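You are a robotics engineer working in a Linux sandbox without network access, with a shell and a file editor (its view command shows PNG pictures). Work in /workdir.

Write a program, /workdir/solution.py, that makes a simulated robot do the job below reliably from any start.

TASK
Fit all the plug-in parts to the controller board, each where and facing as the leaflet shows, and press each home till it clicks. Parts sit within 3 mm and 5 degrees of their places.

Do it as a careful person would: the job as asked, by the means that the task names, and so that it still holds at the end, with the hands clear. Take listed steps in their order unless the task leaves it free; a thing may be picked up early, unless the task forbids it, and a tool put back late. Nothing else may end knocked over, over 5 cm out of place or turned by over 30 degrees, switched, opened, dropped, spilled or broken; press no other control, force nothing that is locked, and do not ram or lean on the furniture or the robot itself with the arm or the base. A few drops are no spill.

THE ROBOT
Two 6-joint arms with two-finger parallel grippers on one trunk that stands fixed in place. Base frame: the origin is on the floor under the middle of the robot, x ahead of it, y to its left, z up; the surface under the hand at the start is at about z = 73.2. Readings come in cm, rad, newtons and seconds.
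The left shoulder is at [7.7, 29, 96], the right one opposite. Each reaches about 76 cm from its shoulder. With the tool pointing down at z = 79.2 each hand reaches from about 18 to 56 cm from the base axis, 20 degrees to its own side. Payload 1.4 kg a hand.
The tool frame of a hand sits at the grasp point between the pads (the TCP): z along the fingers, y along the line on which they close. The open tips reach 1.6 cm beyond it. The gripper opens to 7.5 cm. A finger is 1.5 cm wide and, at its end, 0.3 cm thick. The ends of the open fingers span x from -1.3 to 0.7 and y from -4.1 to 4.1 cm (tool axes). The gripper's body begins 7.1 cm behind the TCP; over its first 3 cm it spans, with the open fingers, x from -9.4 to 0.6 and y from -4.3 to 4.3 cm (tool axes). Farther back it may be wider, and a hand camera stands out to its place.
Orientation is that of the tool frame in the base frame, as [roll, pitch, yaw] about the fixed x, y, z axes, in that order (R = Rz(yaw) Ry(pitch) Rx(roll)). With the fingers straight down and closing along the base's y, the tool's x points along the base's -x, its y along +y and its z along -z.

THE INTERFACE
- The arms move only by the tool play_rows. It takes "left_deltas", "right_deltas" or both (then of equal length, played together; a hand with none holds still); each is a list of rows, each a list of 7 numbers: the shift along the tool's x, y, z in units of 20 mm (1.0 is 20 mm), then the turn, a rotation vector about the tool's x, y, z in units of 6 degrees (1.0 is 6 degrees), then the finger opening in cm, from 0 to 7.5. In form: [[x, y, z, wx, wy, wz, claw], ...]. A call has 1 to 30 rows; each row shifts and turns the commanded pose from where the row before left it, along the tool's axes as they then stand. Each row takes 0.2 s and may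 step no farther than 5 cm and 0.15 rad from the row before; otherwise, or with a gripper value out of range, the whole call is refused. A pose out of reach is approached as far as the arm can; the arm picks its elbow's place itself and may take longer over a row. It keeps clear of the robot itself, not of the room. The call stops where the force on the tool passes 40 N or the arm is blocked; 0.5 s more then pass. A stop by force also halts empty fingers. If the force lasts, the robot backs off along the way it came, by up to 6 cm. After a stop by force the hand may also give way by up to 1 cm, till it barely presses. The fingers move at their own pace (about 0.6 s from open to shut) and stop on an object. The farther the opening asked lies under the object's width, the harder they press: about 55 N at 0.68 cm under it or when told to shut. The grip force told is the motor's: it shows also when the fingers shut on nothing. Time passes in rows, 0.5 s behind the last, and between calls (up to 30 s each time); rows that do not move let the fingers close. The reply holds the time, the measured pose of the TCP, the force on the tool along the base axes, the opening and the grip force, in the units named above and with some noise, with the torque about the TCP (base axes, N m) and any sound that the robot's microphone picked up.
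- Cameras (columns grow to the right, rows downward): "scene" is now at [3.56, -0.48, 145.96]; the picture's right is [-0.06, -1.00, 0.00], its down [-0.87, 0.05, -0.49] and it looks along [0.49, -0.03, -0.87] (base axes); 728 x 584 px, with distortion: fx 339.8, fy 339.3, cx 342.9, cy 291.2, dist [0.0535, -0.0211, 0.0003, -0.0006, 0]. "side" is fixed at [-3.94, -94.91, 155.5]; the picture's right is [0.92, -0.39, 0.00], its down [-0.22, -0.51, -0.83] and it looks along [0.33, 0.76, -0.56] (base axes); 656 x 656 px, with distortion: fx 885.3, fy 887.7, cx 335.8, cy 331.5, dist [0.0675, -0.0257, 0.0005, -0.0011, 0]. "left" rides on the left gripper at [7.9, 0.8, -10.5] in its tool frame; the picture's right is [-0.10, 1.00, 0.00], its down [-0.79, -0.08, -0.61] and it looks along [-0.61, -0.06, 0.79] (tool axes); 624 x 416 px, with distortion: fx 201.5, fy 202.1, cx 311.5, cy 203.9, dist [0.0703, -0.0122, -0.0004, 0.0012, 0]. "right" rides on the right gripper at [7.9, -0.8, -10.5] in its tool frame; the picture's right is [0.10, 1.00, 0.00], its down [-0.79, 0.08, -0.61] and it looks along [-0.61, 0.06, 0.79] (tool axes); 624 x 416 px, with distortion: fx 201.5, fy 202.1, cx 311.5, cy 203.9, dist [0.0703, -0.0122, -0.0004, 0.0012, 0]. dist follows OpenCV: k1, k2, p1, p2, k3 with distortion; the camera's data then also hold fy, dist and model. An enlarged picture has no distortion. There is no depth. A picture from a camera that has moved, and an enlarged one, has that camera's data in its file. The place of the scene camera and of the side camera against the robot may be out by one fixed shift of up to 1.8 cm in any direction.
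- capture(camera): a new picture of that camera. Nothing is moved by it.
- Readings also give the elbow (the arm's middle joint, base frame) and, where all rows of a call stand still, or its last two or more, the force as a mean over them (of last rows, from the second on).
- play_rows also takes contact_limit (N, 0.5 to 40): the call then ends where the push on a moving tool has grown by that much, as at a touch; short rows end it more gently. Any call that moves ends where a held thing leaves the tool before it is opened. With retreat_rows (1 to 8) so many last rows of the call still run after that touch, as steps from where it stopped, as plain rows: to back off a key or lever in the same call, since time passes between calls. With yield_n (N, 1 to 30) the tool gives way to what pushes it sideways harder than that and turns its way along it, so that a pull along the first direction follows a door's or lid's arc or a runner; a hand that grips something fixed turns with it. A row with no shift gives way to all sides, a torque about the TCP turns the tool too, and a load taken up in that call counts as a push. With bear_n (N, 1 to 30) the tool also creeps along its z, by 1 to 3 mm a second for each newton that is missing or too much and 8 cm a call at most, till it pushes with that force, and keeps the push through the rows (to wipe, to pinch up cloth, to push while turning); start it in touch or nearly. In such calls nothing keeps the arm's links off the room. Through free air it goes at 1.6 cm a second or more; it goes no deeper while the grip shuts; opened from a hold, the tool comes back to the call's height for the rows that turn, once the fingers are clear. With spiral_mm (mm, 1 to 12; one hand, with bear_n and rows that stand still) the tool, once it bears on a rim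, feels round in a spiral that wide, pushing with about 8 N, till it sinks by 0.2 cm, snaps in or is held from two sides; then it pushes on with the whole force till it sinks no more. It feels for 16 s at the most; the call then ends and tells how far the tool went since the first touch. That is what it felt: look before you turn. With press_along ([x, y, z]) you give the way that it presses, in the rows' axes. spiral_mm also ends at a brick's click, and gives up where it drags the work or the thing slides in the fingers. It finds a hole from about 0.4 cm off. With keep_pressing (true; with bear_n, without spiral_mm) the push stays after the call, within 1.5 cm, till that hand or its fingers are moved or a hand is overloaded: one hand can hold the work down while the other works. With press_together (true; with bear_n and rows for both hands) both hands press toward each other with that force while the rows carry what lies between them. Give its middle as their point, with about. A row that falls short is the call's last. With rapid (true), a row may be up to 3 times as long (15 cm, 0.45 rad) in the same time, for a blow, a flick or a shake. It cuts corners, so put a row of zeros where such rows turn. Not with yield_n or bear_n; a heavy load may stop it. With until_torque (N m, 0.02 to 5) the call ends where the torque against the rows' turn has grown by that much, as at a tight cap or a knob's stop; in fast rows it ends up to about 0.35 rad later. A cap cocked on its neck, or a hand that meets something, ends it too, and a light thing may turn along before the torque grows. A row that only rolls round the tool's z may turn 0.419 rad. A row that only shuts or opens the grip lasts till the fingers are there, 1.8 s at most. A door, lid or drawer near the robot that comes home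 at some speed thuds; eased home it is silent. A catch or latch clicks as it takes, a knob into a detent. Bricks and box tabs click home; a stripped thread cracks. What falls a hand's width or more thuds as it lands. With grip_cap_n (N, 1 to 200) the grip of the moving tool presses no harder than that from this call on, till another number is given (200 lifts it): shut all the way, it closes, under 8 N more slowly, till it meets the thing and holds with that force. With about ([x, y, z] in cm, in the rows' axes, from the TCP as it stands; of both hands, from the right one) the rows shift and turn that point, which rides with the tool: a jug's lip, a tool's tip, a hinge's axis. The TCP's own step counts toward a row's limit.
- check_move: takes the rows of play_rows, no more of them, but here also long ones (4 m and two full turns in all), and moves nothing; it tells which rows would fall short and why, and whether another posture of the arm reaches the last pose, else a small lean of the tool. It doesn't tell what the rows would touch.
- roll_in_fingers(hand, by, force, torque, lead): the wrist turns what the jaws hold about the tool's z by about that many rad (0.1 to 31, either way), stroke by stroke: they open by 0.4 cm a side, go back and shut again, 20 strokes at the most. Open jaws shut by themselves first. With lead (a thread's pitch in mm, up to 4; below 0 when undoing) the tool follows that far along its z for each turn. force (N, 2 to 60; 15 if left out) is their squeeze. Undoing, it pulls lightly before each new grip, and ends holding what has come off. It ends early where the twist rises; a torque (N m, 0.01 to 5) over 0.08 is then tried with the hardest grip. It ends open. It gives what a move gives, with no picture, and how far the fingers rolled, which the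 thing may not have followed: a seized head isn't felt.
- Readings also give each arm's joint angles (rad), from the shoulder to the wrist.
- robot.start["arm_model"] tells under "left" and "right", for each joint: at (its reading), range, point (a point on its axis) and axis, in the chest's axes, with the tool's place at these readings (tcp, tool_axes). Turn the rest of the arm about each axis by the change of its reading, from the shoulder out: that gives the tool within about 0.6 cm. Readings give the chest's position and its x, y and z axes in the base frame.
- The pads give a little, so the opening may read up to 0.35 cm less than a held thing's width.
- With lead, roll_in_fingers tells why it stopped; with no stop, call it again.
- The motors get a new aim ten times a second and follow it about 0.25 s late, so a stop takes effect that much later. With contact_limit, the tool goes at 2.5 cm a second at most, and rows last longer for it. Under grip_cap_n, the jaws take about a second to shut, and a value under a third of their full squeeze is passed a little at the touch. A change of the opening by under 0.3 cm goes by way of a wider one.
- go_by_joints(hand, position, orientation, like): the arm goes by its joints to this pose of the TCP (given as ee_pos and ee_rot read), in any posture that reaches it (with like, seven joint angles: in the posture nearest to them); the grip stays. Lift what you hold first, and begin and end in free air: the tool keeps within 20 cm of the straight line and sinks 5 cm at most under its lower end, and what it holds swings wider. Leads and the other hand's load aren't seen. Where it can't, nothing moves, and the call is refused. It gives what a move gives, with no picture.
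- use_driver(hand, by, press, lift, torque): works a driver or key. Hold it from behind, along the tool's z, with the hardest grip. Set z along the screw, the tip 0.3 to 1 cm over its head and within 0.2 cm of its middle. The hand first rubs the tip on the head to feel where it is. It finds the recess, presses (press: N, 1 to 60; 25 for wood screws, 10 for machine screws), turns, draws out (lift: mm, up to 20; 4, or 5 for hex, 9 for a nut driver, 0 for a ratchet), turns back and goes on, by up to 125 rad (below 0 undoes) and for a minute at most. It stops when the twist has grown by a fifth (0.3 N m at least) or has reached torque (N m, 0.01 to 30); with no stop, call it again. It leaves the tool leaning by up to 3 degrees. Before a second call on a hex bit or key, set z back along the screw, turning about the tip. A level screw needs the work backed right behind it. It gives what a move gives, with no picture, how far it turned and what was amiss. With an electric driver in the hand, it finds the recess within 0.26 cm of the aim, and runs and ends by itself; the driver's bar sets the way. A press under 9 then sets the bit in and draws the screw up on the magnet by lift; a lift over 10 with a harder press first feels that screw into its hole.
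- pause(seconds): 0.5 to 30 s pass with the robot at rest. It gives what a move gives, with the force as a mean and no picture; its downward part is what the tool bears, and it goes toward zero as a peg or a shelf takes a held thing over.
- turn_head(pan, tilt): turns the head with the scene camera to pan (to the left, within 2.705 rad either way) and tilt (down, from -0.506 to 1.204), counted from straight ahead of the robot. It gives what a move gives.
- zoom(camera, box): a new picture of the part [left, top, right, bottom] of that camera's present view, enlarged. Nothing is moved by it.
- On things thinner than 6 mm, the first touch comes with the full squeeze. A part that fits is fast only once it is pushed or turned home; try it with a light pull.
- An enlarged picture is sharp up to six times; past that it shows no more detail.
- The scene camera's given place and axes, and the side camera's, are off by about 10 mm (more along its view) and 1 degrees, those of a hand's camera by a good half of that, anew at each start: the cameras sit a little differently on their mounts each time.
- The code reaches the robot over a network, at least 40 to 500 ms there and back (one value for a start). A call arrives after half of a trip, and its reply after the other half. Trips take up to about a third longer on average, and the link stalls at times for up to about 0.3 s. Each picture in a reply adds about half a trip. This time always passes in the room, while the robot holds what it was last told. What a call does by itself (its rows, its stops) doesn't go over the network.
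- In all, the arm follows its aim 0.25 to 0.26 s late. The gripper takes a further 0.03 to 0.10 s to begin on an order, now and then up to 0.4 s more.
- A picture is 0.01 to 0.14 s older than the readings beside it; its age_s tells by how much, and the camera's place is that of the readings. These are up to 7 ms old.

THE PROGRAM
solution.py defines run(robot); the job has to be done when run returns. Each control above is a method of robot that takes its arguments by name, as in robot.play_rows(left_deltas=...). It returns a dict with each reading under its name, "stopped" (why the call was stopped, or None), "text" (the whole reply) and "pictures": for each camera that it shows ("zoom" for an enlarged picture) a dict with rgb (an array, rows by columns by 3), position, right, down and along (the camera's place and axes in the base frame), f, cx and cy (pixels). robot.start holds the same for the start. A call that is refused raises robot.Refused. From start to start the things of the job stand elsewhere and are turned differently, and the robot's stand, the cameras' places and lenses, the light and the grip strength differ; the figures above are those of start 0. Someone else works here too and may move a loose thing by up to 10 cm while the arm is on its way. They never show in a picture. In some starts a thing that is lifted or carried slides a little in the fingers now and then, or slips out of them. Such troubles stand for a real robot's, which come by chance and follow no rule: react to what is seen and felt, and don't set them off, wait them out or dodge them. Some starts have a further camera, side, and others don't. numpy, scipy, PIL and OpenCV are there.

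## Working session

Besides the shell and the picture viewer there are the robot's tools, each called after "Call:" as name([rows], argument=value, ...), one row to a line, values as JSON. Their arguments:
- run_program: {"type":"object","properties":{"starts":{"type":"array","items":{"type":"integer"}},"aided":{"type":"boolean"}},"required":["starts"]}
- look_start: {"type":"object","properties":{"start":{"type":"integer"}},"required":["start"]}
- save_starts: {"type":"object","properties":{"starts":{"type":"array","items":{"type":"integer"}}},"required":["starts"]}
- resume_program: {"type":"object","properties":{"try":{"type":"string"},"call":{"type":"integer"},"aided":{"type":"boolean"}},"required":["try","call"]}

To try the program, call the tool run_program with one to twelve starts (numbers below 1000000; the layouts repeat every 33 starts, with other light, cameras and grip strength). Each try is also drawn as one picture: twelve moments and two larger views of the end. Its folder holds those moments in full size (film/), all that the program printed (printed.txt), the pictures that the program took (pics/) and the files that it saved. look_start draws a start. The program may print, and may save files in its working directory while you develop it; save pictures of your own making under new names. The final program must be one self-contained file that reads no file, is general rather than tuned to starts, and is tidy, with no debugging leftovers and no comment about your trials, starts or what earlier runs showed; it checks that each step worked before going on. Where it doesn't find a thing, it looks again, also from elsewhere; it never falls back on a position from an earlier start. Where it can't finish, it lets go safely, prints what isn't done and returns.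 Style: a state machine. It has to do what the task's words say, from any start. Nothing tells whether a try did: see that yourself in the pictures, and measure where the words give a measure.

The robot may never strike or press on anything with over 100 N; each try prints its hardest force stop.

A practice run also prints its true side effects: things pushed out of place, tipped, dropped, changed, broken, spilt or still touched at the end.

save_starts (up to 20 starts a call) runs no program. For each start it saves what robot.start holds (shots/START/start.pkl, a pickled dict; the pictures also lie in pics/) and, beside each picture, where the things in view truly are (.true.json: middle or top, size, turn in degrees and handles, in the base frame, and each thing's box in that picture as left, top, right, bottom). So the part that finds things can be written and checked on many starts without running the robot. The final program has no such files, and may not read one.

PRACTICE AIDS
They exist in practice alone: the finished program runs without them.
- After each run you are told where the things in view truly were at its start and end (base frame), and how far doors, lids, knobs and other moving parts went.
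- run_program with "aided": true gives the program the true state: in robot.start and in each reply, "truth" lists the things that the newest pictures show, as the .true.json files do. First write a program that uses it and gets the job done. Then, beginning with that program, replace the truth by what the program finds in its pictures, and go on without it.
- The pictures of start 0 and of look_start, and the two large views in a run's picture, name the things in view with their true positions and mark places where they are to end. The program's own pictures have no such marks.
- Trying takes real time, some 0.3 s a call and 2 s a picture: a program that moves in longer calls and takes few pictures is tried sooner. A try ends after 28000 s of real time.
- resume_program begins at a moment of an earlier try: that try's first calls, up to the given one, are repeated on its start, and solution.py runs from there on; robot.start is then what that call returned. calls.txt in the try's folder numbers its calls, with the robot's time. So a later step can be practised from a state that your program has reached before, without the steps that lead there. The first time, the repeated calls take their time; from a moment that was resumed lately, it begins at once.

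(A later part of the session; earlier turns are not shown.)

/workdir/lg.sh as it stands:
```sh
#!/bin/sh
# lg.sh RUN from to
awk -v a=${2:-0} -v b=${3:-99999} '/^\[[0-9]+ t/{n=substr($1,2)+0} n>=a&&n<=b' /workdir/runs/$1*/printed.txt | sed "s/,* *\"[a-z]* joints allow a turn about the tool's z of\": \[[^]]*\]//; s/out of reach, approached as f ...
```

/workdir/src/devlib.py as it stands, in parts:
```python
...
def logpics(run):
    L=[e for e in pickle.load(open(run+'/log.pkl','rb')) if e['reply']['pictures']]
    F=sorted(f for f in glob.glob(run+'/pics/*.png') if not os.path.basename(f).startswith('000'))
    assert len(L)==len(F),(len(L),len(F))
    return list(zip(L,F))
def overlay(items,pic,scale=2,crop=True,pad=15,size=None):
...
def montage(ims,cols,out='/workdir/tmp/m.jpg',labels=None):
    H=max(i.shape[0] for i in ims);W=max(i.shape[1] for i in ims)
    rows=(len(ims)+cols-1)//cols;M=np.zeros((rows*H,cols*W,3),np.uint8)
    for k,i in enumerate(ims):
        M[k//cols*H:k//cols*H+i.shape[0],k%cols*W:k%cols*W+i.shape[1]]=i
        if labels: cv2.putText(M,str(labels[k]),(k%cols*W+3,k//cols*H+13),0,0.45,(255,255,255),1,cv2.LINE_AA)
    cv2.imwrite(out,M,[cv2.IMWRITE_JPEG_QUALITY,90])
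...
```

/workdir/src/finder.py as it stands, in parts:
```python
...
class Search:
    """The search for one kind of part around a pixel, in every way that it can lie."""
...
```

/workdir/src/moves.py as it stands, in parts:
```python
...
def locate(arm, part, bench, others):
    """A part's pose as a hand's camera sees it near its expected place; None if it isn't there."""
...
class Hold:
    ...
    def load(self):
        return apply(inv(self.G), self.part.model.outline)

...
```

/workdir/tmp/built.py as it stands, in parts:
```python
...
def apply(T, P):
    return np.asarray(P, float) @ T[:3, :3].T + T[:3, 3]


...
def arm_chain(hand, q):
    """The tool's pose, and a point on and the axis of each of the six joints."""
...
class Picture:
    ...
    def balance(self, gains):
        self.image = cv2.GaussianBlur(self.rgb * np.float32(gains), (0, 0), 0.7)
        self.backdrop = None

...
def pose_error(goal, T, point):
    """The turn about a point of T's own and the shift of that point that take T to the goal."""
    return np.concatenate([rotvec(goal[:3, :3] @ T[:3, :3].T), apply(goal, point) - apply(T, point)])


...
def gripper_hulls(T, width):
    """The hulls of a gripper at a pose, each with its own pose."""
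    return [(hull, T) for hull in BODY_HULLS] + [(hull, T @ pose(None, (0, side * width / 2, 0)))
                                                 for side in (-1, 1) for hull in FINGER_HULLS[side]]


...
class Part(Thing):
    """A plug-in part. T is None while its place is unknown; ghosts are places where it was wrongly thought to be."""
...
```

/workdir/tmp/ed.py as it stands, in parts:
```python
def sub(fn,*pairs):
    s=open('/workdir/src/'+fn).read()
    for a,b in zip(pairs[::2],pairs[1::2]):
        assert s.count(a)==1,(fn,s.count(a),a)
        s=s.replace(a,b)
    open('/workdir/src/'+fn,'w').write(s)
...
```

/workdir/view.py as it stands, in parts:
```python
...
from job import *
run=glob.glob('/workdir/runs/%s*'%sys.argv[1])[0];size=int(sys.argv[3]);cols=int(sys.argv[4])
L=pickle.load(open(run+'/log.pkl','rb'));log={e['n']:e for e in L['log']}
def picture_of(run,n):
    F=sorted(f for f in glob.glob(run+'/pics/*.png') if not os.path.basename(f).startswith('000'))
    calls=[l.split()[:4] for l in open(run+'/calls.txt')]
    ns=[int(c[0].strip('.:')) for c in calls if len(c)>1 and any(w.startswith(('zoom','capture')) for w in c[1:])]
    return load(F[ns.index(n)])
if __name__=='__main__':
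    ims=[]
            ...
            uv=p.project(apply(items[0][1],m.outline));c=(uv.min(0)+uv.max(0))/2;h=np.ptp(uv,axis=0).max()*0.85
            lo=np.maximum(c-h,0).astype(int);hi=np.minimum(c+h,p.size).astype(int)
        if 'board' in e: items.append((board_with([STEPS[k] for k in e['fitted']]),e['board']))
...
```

```bash
cd /workdir; cat > tmp/ck2.py <<'EOF'
import pickle,sys,re,collections;sys.path.insert(0,'src')
from job import *
from scipy.optimize import least_squares
np.set_printoptions(precision=1,suppress=True,linewidth=200)
good,edge=pickle.load(open('tmp/body.pkl','rb'))
S=np.array([(0,0,0),(-4.4,0,-6),(-4.4,0,-11),(-4.4,0,-16.6),(8.2,0,-11.5),(-9,0,-6),(0,0,-6)])
def pts(L):
    out=[]
    for h,q in L:
        T,P,A=arm_chain(h,q);out.append(np.vstack([apply(T,S),P[3]])*(1,SIDE[h],1))
    return np.array(out)
G,E=pts(good),pts(edge)
def dist(P,x):
    X,Z,Y=x[:3];r=x[3:3+P.shape[1]]
    d=np.stack([P[...,0]-X,P[...,2]-Z,np.abs(P[...,1])-Y],-1)
    return np.linalg.norm(np.maximum(d,0),axis=-1)+np.minimum(d.max(-1),0)-r
def res(x): return np.concatenate([dist(E,x).min(1),np.minimum(dist(G,x).min(1),0),0.05*(x[3:]-5)])
best=None
for Z in (84,88,92,96):
  for X in (12,15):
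    r=least_squares(res,[X,Z,42]+[5]*8,loss='soft_l1',f_scale=.5)
    if best is None or r.cost<best.cost: best=r
x=best.x;print(x,best.cost);d=dist(E,x);print(np.sort(d.min(1)),np.bincount(d.argmin(1)));print(np.sort(dist(G,x).min(1))[:30])
for k in np.argsort(-d.min(1))[:8]: print(d[k].min().round(1),edge[k][1].round(2).tolist(),E[k,[0,1,3,4,7]].ravel())
EOF
python tmp/ck2.py
```

```text
[24.8 94.7 47.7 -5.1 -4.7 -3.8 -6.4 -7.3 -7.2 -5.5 -4.6] 67.60972343890907
[-1.6 -1.5 -1.2 -1.1 -1.  -1.  -1.  -1.  -1.  -0.9 -0.8 -0.8 -0.7 -0.7 -0.7 -0.6 -0.5 -0.5 -0.5 -0.5 -0.4 -0.4 -0.4 -0.4 -0.3 -0.3 -0.3 -0.3 -0.3 -0.3 -0.3 -0.2 -0.2 -0.2 -0.2 -0.1 -0.1 -0.1 -0.1
 -0.1 -0.  -0.   0.1  0.1  0.1  0.1  0.1  0.1  0.1  0.2  0.3  0.3  0.3  0.3  0.3  0.3  0.4  0.5  0.5  0.5  0.5  0.5  0.5  0.5  0.5  0.6  0.6  0.6  0.6  0.7  0.8  0.8  0.8  0.8  0.9  0.9  0.9  1.
  1.1  1.1  1.1  1.1  1.2  1.2  1.3  1.3  1.3  1.4  1.4  1.5  1.5  1.5  1.6  1.7  1.7  1.8  1.9  1.9  2.1  2.1  2.1  2.1  2.3  2.3  2.3  2.4  2.5  2.5  2.6  2.9  2.9  3.   3.5  3.8  3.9  4.5  4.7
  4.9  5.6  5.6  6.6] [36  9 18  4 29  8 11  6]
[-3.7 -3.  -2.7 -2.4 -1.7 -1.7 -1.7 -1.5 -1.2 -1.2 -1.1 -1.  -1.  -1.  -1.  -1.  -1.  -1.  -0.9 -0.9 -0.7 -0.7 -0.7 -0.7 -0.5 -0.5 -0.5 -0.5 -0.4 -0.3]
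6.6 [-0.53, -0.55, 2.34, 1.12, -0.55, -0.36] [ 22.3  31.   96.2  23.7  33.9 103.   19.1  37.6 111.8  10.   33.6 102.6  17.7  36.8 119. ]
5.6 [0.38, -0.71, 2.39, 1.14, 0.01, -0.19] [ 18.9  26.1  95.3  20.5  24.4 102.3  17.3  25.5 112.4   8.8  31.5 103.6  15.   26.4 119.4]
5.6 [1.06, -0.15, 2.37, 1.04, 1.05, 0.48] [ 25.1  23.2  95.2  23.6  17.3  99.4  15.9  12.3 104.6  11.4  23.5  98.4  16.3  11.5 112. ]
4.9 [0.48, -0.85, 2.49, 1.21, 0.49, 1.43] [ 19.7  27.4  94.6  18.8  29.  101.8  14.1  25.8 110.7  11.3  17.6 100.3  12.1  26.8 117.9]
4.7 [1.32, -0.13, 2.33, 1.33, 0.61, 0.16] [ 17.2  22.7  94.4  15.9  16.1  97.7  10.9  11.4 105.7   8.7  24.8 105.5  11.6   8.7 112.6]
4.5 [0.11, -0.66, 2.4, 1.29, -0.23, -0.85] [ 16.7  28.2  94.2  18.6  26.2 101.1  17.7  28.7 111.3  11.2  37.5 103.3  16.8  28.8 118.7]
3.9 [-0.76, 0.21, 2.29, 1.36, -0.78, -0.24] [ 21.2  29.3  93.6  23.5  36.2  94.5  22.   45.1 100.2  13.6  35.1 103.9  25.6  48.5 105.7]
3.8 [-1.11, 1.04, 1.86, 1.24, -0.43, 1.21] [23.6 41.4 77.1 19.8 47.8 77.8 19.5 57.  83.  30.  49.4 86.9 22.2 62.6 87. ]
```

```bash
cd /workdir; cat > tmp/ck2.py <<'EOF'
import pickle,sys,re,collections;sys.path.insert(0,'src')
from job import *
from scipy.optimize import least_squares
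np.set_printoptions(precision=1,suppress=True,linewidth=200)
good,edge=pickle.load(open('tmp/body.pkl','rb'))
S=np.array([(0,0,0),(-4.4,0,-6),(-4.4,0,-11),(-4.4,0,-16.6),(8.2,0,-11.5),(-4.4,4,-5),(-4.4,-4,-5)])
def pts(L):
    out=[]
    for h,q in L:
        T,P,A=arm_chain(h,q);out.append(np.vstack([apply(T,S),P[3],P[1],P[2]])*(1,SIDE[h],1))
    return np.array(out)
G,E=pts(good),pts(edge)
G=G[G[:,:8,0].min(1)<30]
def dist(PP,x):
    P=PP[:,:8]
    X,Z,Y,ru,rb,zb=x[:6];r=np.concatenate([[0],x[6:]])
    d=np.stack([P[...,0]-X,P[...,2]-Z,np.abs(P[...,1])-Y],-1)
    a=np.linalg.norm(np.maximum(d,0),axis=-1)+np.minimum(d.max(-1),0)-r
    s,e=PP[:,8:9],PP[:,9:10];t=np.clip(dot(P-s,e-s)/dot(e-s,e-s),0,1)
    b=np.linalg.norm(P-s-t[...,None]*(e-s),axis=-1)-r-ru
    c=np.linalg.norm(np.stack([P[...,0]-6,P[...,1]-30,np.maximum(P[...,2]-zb,0)],-1),axis=-1)-r-rb
    return np.concatenate([a,b,c],1)
def res(x): return np.concatenate([dist(E,x).min(1),np.minimum(dist(G,x).min(1),0),0.05*(x[6:]-1)])
best=None
for Z in (84,88,92):
  for X in (15,19):
   for rb in (5,12):
    r=least_squares(res,[X,Z,45,6,rb,96]+[1]*7,loss='soft_l1',f_scale=.5)
    if best is None or r.cost<best.cost: best=r
x=best.x;print(x,best.cost);d=dist(E,x);print(np.percentile(d.min(1),[0,5,25,50,75,90,95,100]),np.bincount(d.argmin(1),minlength=24).reshape(3,8));print(np.sort(dist(G,x).min(1))[:30])
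for k in np.argsort(-d.min(1))[:8]: print(d[k].min().round(1),edge[k][1].round(2).tolist(),E[k,[0,1,3,4,7]].ravel())
EOF
python tmp/ck2.py
```

```text
[19.  88.  45.5  6.5  9.5 94.   2.2  1.7  0.1 -1.1 -0.2  0.2  1.9] 36.604881700463295
[-4.  -1.1 -0.1  0.2  0.8  1.3  1.7  2.5] [[13  7 11  6 31 13 12  6]
 [ 0  0  0  0  5  0  0  0]
 [ 1  0  3  0  9  1  3  0]]
[-3.4 -2.7 -2.4 -2.1 -1.9 -1.6 -1.6 -1.6 -1.5 -1.1 -1.1 -0.9 -0.9 -0.9 -0.9 -0.9 -0.9 -0.8 -0.8 -0.7 -0.7 -0.6 -0.5 -0.5 -0.5 -0.5 -0.5 -0.5 -0.4 -0.3]
2.5 [0.97, 0.69, 1.97, 0.92, 0.33, 0.07] [22.2 15.1 78.2 24.5  8.9 81.6 24.1  3.3 90.6 17.2 15.  91.4 25.9  0.7 97.3]
2.3 [-1.01, 0.97, 1.94, 1.36, -0.81, -0.24] [24.  37.3 83.8 24.2 44.5 82.  21.2 54.2 85.2 17.1 44.5 93.8 24.7 59.9 88.4]
2.2 [0.48, -0.85, 2.49, 1.21, 0.49, 1.43] [ 19.7  27.4  94.6  18.8  29.  101.8  14.1  25.8 110.7  11.3  17.6 100.3  12.1  26.8 117.9]
2.1 [-0.92, 0.53, 2.1, 1.02, -0.25, 0.44] [ 21.7  40.7  82.1  22.8  47.6  84.8  23.7  53.1  93.8  21.7  39.9  96.1  25.8  56.  100.3]
1.8 [1.1, 0.79, 1.65, 1.21, 0.37, -0.94] [27.2  8.8 82.2 24.3  2.5 84.8 23.  -3.5 93.4 29.9  7.9 96.1 24.6 -6.7 99.9]
1.8 [0.53, 0.56, 2.34, 0.98, 0.7, -0.11] [21.2 34.  84.3 24.4 27.2 84.5 25.7 18.6 90.5 18.1 28.  96.7 30.  16.  95.9]
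1.7 [1.25, 0.96, 1.15, 1.36, 0.39, 0.92] [ 20.7  -4.7  81.7  23.1  -8.9  87.4  20.2 -13.1  96.7  10.1  -6.   91.   20.9 -15.4 103.7]
1.5 [1.2, 0.59, 1.89, 0.76, 0.54, 0.31] [ 23.7   4.6  80.4  23.7  -0.5  85.8  19.   -3.3  94.8  13.7   8.1  89.7  19.2  -4.  102.2]
```

```bash
cd /workdir; ./lg.sh 025 290 410 | grep -E 'off|TROU|^\[|snap|board 0.[0-4]|next' | cut -c1-110; python view.py 025 m.jpg 380 4 218 226 248 r248 257 282 r282 288 w307 r301 407 r407
```

```text
[290 t366 r294] align orange plug
      off [ 0.23 -0.25  1.08] [-0.8 -0.6  0.6] F [-0.  1.  2.] [-0.12 -0.09]
      off [-0.05 -0.01 -0.08] [ 0.4  0.6 -0.3] F [1. 2. 5.] [-0.12 -0.09]
      off [-0.05 -0.02 -0.08] [ 0.4  0.6 -0.3] F [1. 2. 5.] [-0.12 -0.09 -0.17]
[301 t377 r302] press orange plug
   #307 board 0.28 [ 0.3 -0.   0.3] [ 0.02 -0.57 -0.03]
TROUBLE the board is hidden
[307 t383 r307] recover orange plug
[313 t395 r313] look_around orange plug
[323 t398 r323] find_parts orange plug
[323 t398 r326] approach orange plug
[325 t408 r332] grasp orange plug
[332 t418 r336] lift orange plug
[333 t420 r338] inspect orange plug
   next 4.8 l x+90+ tip[0.02, 0.5, 0.95] pass > y+15- tip[0.03, 0.0, 1.72] [36.  1. 85.]
[334 t420 r338] pass_over orange plug
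[346 t437 r352] inspect orange plug
   next 0.9 r y+15- tip[-0.03, 0.04, 1.76] fit
[347 t437 r353] align orange plug
      off [-0.09  0.63  1.18] [1.1 0.6 0. ] F [-0.  1.  2.] []
      off [ 0.14 -0.24 -0.2 ] [-0.1 -0.9  0.1] F [4. 2. 6.] []
      off [ 0.34 -0.23 -0.03] [-0.1 -0.9  0.1] F [4. 2. 6.] [-0.27]
      off [-0.07  0.02 -0.05] [0.5 0.3 0.2] F [1. 1. 4.] [-0.27]
      off [-0.06  0.02 -0.04] [0.5 0.3 0.2] F [1. 1. 4.] [-0.27 -0.29]
[371 t462 r373] press orange plug
   #374 play_rows STOP None HEARD snap
   push -24.0 [ 1.  1. 18.] snap
      off [-0.04  0.01 -0.83] [0.4 0.1 0.3] F [ 1.  1. 18.] [-0.27 -0.29]
[379 t472 r379] verify orange plug
[380 t472 r380] approach grey plug
[382 t475 r382] grasp grey plug
[386 t481 r385] lift grey plug
[387 t483 r387] inspect grey plug
   next 0.6 r x+0- tip[0.03, -0.05, 1.26] fit
[388 t483 r387] align grey plug
      off [-0.73 -1.1   0.62] [-0.1  0.3  1.2] F [-5. -3.  1.] []
      off [-0.02 -0.01 -0.26] [-0.7  0.   0.2] F [2. 2. 4.] []
      off [-0.01 -0.15 -0.04] [-0.7  0.   0.2] F [2. 2. 4.] [-0.27]
      off [-0.08  0.09 -0.18] [ 0.7  0.1 -0.3] F [2. 2. 6.] [-0.27]
      off [-0.07  0.04 -0.11] [ 0.7  0.1 -0.3] F [2. 2. 6.] [-0.27 -0.44]
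[407 t503 r403] press grey plug
   #409 play_rows STOP None HEARD snap
   push -19.0 [ 3.  1. 15.] snap
      off [ 0.02 -0.04 -0.68] [ 0.5  0.  -0.3] F [ 3.  1. 15.] [-0.27 -0.44]
```

View /workdir/tmp/m.jpg

```text
read_image /workdir/tmp/m.jpg failed: ret.returncode=1, ret.stderr=b'convert: the picture is 4276x1140 pixels; each side may be at most 4096\n'
```

```bash
cd /workdir; sed -i 's/lo=np.maximum(c-h,0).astype(int);hi=np.minimum(c+h,p.size).astype(int)/lo=np.clip(c-h,0,p.size-60).astype(int);hi=np.clip(c+h,lo+60,p.size).astype(int)/' view.py; python view.py 025 m.jpg 380 4 218 226 248 r248 w257 282 r282 288 w307 r301 407 r407; python -c "
import cv2;print(cv2.imread('tmp/m.jpg').shape)"
```

```text
(1140, 1520, 3)
```

View /workdir/tmp/m.jpg

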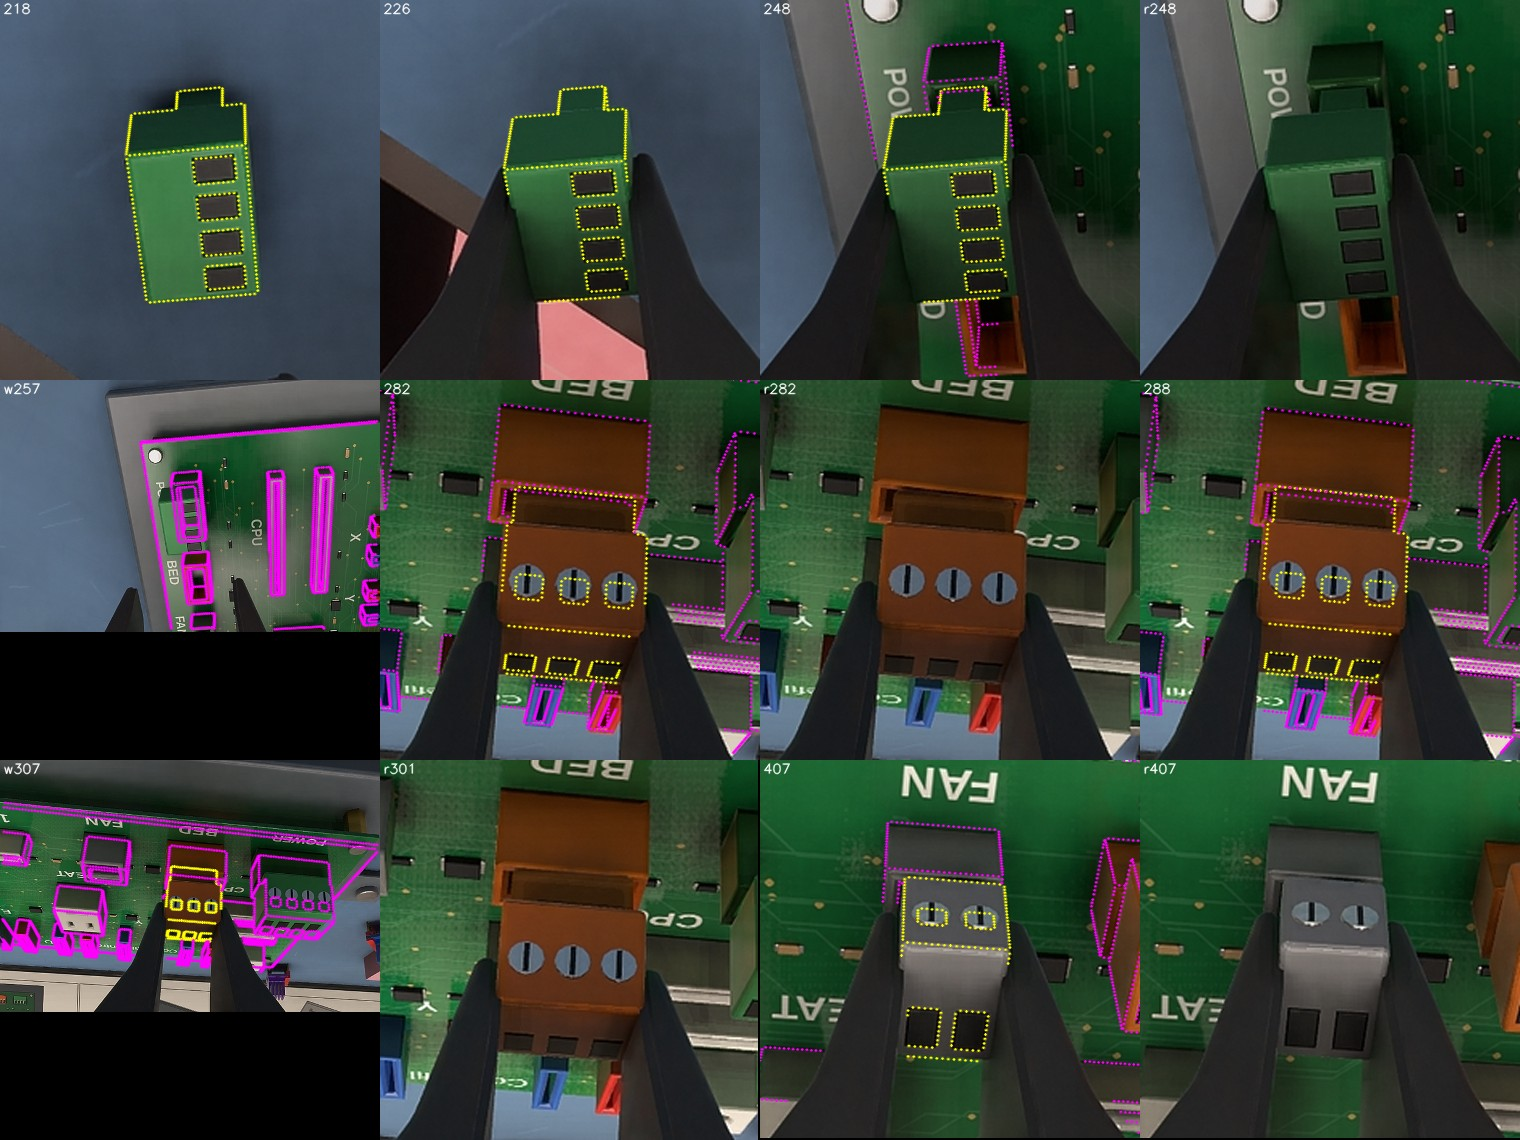

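```bash
cd /workdir; cat > loc.py <<'EOF'
"""loc.py run n...: replays locate on logged pictures"""
import sys;sys.path.insert(0,'/workdir/src')
from devlib import *
import finder,moves
from job import *
np.set_printoptions(precision=2)
def picture_of(run,n):
    F=sorted(f for f in glob.glob(run+'/pics/*.png') if not os.path.basename(f).startswith('000'))
    ns=[int(c[0]) for c in (l.split()[:4] for l in open(run+'/calls.txt')) if len(c)>1 and any(w.startswith(('zoom','capture')) for w in c[1:])]
    return load(F[ns.index(n)])
class FakeArm:
    def __init__(s,run,e): s.e=e;s.run=run;s.width=e['width']
    def camera(s): return s.e['camera']
    def camera_on_tool(s): return s.e['mount']
    @property
    def tool(s): return s.e['camera']@inv(s.e['mount'])
    def look(s,*a):
        p=picture_of(s.run,s.e['n']);p.balance(s.e['gains']);h=gripper_hulls(inv(s.e['mount']),s.width);p.blockers=h[:1]+h[3:];s.p=p;return p
def opened(r):
    run=glob.glob('/workdir/runs/%s*'%r)[0];L=pickle.load(open(run+'/log.pkl','rb'));return run,L,{e['n']:e for e in L['log']}
def others_of(e):
    out=[]
    for k,T in e['others']: q=Part(KINDS[k]);q.T=T;out.append(q)
    return out
if __name__=='__main__':
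    run,L,log=opened(sys.argv[1]);ims=[]
    pol=Search.polish
    def polish(s,T,firm):
        r=pol(s,T,firm);e=pose_error(r.T,part.T,part.model.centre)
        if not firm: print('   a %.2f e %.2f s %.2f'%(r.areas,r.edges,r.score),np.degrees(e[:3]).round(),e[3:])
        return r
    Search.polish=polish
    for n in map(int,sys.argv[2:]):
        e=log[n];part=Part(KINDS[e['kind']]);part.T=e['T'];arm=FakeArm(run,e)
        T=locate(arm,part,L['bench'],others_of(e));print(n,e['kind'],'%.2f'%part.score,None if T is None else pose_error(T,part.T,part.model.centre))
        ims.append(overlay([(part.model,inv(e['camera'])@(part.T if T is None else T))],arm.p,size=330,pad=40))
    montage(ims,4,labels=sys.argv[2:])
EOF
python loc.py 025 33 35 37 62 64
```

```text
   a 0.02 e 0.96 s 0.98 [0. 3. 1.] [ 0.06  0.1  -0.3 ]
   a 0.02 e 0.79 s 0.82 [  -5.    1. -179.] [ 0.06  0.08 -0.31]
   a -0.05 e 0.08 s 0.04 [-37.  40.  87.] [-0.56  1.8   0.61]
   a -0.07 e 0.06 s -0.01 [-85.  -7. 104.] [0.16 1.88 0.77]
   a -0.04 e 0.08 s 0.04 [100.  94. -44.] [-0.55  1.76  0.62]
   a -0.07 e 0.06 s -0.00 [58. 91.  9.] [-0.52  2.46  0.77]
   a -0.05 e 0.07 s 0.02 [-38. -39. -80.] [-0.49  1.73  0.62]
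   a -0.04 e 0.09 s 0.05 [102.  92. -45.] [-0.58  1.78  0.62]
   a -0.06 e 0.07 s 0.01 [-24. -52. -70.] [0.2  1.88 0.82]
   a -0.06 e 0.06 s -0.00 [ 67. -99.  11.] [0.1  1.94 0.88]
   a -0.06 e 0.08 s 0.03 [111. -95.  67.] [0.2  1.88 0.82]
   a -0.07 e 0.05 s -0.02 [-69.  -6. -94.] [0.11 1.97 0.87]
   a -0.08 e 0.07 s -0.01 [-54.  27.  95.] [0.55 1.89 0.83]
   a -0.06 e 0.09 s 0.03 [112. -95.  67.] [0.22 1.89 0.83]
   a -0.02 e 0.34 s 0.32 [-61. -75. -58.] [ 4.75 -9.63 -1.9 ]
   a -0.02 e 0.34 s 0.32 [ 77. -66.  82.] [ 4.75 -9.63 -1.9 ]
   a -0.03 e 0.34 s 0.31 [-34. -81. -41.] [ 4.85 -9.15 -1.89]
   a -0.03 e 0.34 s 0.31 [102. -55. 100.] [ 4.85 -9.15 -1.89]
   a -0.03 e 0.38 s 0.35 [ 56.  75. -51.] [ 4.69 -9.53 -1.89]
   a -0.03 e 0.39 s 0.36 [ 56.  75. -51.] [ 4.7  -9.53 -1.89]
33 card 1.02 [ 0.01  0.05  0.02  0.06  0.1  -0.3 ]
   a -0.46 e 0.93 s 0.47 [-1. -3.  0.] [ 0.42 -0.   -0.17]
   a -0.13 e 1.00 s 0.87 [  -7.    1. -179.] [ 0.25  0.03 -0.08]
   a -0.00 e 0.44 s 0.44 [-28. -53. -12.] [-1.53  0.73  0.94]
   a -0.00 e 0.45 s 0.45 [141. -22.  64.] [-1.53  0.71  0.93]
   a -0.05 e 0.26 s 0.21 [-69.  40. 147.] [-1.75  0.07  1.13]
   a -0.03 e 0.23 s 0.21 [ 16. 124. -35.] [-1.93  0.23  1.18]
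   a -0.03 e 0.43 s 0.40 [ 68. -52.  37.] [-1.23 -0.35  0.81]
   a -0.00 e 0.47 s 0.47 [139. -23.  63.] [-1.4   0.83  0.83]
   a 0.00 e 0.00 s 0.00 [ 2. -3. 92.] [ 0.07 -8.92 -0.1 ]
   a 0.00 e 0.00 s 0.00 [  -4.   -1. -148.] [ 0.07 -8.92 -0.1 ]
   a 0.00 e 0.00 s 0.00 [  -3.   -2. -108.] [ 0.07 -8.92 -0.1 ]
   a 0.00 e 0.00 s 0.00 [ 0. -3. 32.] [ 0.07 -8.92 -0.1 ]
   a 0.00 e 0.00 s 0.00 [  -4.   -1. -128.] [-1.87 -7.55  1.4 ]
   a 0.00 e 0.00 s 0.00 [ 2. -3. 92.] [ 0.07 -8.92 -0.1 ]
   a 0.00 e 0.00 s 0.00 [-73. -70. -67.] [22.43 10.23 -1.59]
   a 0.00 e 0.00 s 0.00 [ 70. -73.  69.] [22.43 10.23 -1.59]
   a 0.00 e 0.00 s 0.00 [-66.  68.  72.] [22.43 10.23 -1.59]
   a 0.00 e 0.00 s 0.00 [ 68.  66. -69.] [22.43 10.23 -1.59]
   a 0.00 e 0.00 s 0.00 [ 39. -87.  39.] [22.68  8.67 -1.59]
   a 0.00 e 0.00 s 0.00 [-73. -70. -67.] [22.43 10.23 -1.59]
35 card 0.87 [-0.12  0.02 -3.13  0.25  0.03 -0.08]
   a -0.00 e 0.87 s 0.87 [-4.  3. -1.] [-0.17 -0.01  0.22]
   a 0.01 e 0.84 s 0.85 [  7.   2. 179.] [-0.15  0.1   0.09]
   a -0.18 e 0.12 s -0.06 [ 49.  17. -87.] [ 0.43 -1.12  1.32]
   a -0.18 e 0.12 s -0.06 [-89.  98.  22.] [ 0.44 -1.12  1.31]
   a -0.42 e 0.20 s -0.22 [-102. -104.  -42.] [-1.14 -0.78  1.13]
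   a -0.39 e 0.14 s -0.25 [ 19. -49.  79.] [-0.76 -0.06  1.32]
   a -0.17 e 0.10 s -0.08 [-114.  100.   64.] [-0.05 -0.98  1.32]
   a -0.18 e 0.13 s -0.05 [ 47.  19. -87.] [ 0.51 -1.12  1.31]
   a -0.48 e 0.10 s -0.38 [-14. -70.  56.] [-0.41 -0.83  1.27]
   a -0.41 e 0.11 s -0.30 [123.  76.  93.] [-0.64 -0.14  1.27]
   a -0.19 e 0.11 s -0.08 [-98. 101.  45.] [ 0.25 -0.93  1.11]
   a -0.21 e 0.09 s -0.12 [  92.  -30. -102.] [-0.73 -1.07  1.  ]
   a -0.16 e 0.10 s -0.06 [ 48.  19. -91.] [-0.55  0.    1.33]
   a -0.16 e 0.12 s -0.04 [ 50.  18. -92.] [-0.6  -0.01  1.33]
   a -0.02 e 0.54 s 0.52 [ 66. -68. -71.] [-6.26  8.38 -0.42]
   a -0.01 e 0.45 s 0.44 [ 125. -128.   -5.] [-6.66  8.4  -0.03]
   a -0.00 e 0.00 s -0.00 [-58.  83. -82.] [-5.2   8.88 -0.42]
   a -0.01 e 0.47 s 0.46 [-121.  131.    1.] [-6.05  8.35 -0.  ]
   a -0.00 e 0.00 s -0.00 [ 57. -85. -84.] [-5.2   8.88 -0.42]
   a -0.02 e 0.55 s 0.53 [ 66. -71. -71.] [-6.43  8.38 -0.41]
37 card 0.91 [-0.06  0.05 -0.01 -0.17 -0.01  0.22]
   a -1.07 e 0.05 s -1.02 [-3. -3.  2.] [ 0.97 -1.11  0.51]
   a -0.33 e 0.06 s -0.27 [ -1. 177.  -6.] [ 0.97 -1.12  0.52]
   a -0.07 e 0.05 s -0.02 [ -9. -90.  -7.] [-0.85  1.67  1.1 ]
   a -0.07 e 0.05 s -0.02 [-122.   13.  123.] [-0.85  1.67  1.1 ]
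   a -0.05 e 0.04 s -0.00 [-57.  82. -65.] [-0.26  1.44  1.71]
   a -0.06 e 0.06 s 0.00 [80. 53. 53.] [-1.05  1.69  1.5 ]
   a -0.06 e 0.05 s -0.01 [-74. -60.  62.] [-0.75  1.99  1.5 ]
   a -0.07 e 0.05 s -0.02 [ -9. -89.  -7.] [-0.85  1.77  1.1 ]
   a 0.44 e 0.95 s 1.39 [3. 0. 0.] [-0.47 -5.93 -0.06]
   a 0.62 e 0.31 s 0.93 [12. 23. 80.] [-5.14  3.13  0.64]
   a 0.64 e 0.27 s 0.92 [-16.  23.   0.] [-4.7   3.5   0.86]
   a 0.54 e 0.12 s 0.66 [11. 21. 41.] [-5.01  3.3   0.7 ]
   a 0.61 e 0.33 s 0.93 [-7.  2. 90.] [-5.06  2.98  0.3 ]
   a 0.55 e 0.21 s 0.77 [  3.  22. -11.] [-4.92  3.43  0.59]
   a 0.58 e 0.36 s 0.94 [-8.  0. 90.] [-5.07  2.92  0.17]
62 card 1.15 [ 0.06  0.    0.   -0.47 -5.93 -0.06]
   a 0.65 e 0.95 s 1.60 [-1.  0. -0.] [-0.03 -0.04 -0.11]
   a 0.05 e 0.99 s 1.03 [  -3. -179.  -10.] [0.02 0.16 0.14]
64 card 1.64 [-0.02  0.   -0.   -0.03 -0.04 -0.11]
```

```bash
cd /workdir && ls && wc -l src/*.py && cat build.py mkdev.sh lg.sh
```

```text
build.py
crop.py
dump.py
f1.py
k1.py
k2.py
k3.py
k4.py
kin_test.py
lg.sh
loc.py
mb.py
mb2.py
mh.py
mkdev.sh
mont.py
mp.py
pics
runs
shots
solution.py
src
start0
stats.py
t1.py
t2.py
t3.py
t4.py
t5.py
t6.py
tmp
view.py
   314 src/arms.py
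    74 src/dev.py
    59 src/devlib.py
    18 src/devs.py
    55 src/exp2.py
    46 src/explib.py
   283 src/finder.py
   162 src/geom.py
   460 src/job.py
   212 src/moves.py
   365 src/plan.py
   181 src/scene.py
   239 src/things.py
   305 src/vision.py
  2773 total
"""Concatenates src into one self-contained file: python build.py [out]"""
import sys,re
out=sys.argv[1] if len(sys.argv)>1 else 'solution.py'
parts=[]
for name in 'geom vision things arms scene finder plan moves job'.split():
    text=open('/workdir/src/%s.py'%name).read()
    text=re.sub(r'^from \w+ import \*\n+','',text)
    parts.append(text.strip('\n'))
open(out,'w').write('\n\n\n'.join(parts)+'\n')
#!/bin/sh
# usage: mkdev.sh "args of dev.main"
cat > /workdir/solution.py <<EOT
import sys
sys.path.insert(0,'/workdir/src')
import dev
def run(robot):
    dev.main(robot,$1)
EOT
#!/bin/sh
# lg.sh RUN from to
awk -v a=${2:-0} -v b=${3:-99999} '/^\[[0-9]+ t/{n=substr($1,2)+0} n>=a&&n<=b' /workdir/runs/$1*/printed.txt | sed "s/,* *\"[a-z]* joints allow a turn about the tool's z of\": \[[^]]*\]//; s/out of reach, approached as far as the arm can//" | grep -v 'extra {}' | grep -v ' choose' | cut -c1-${4:-170}
```

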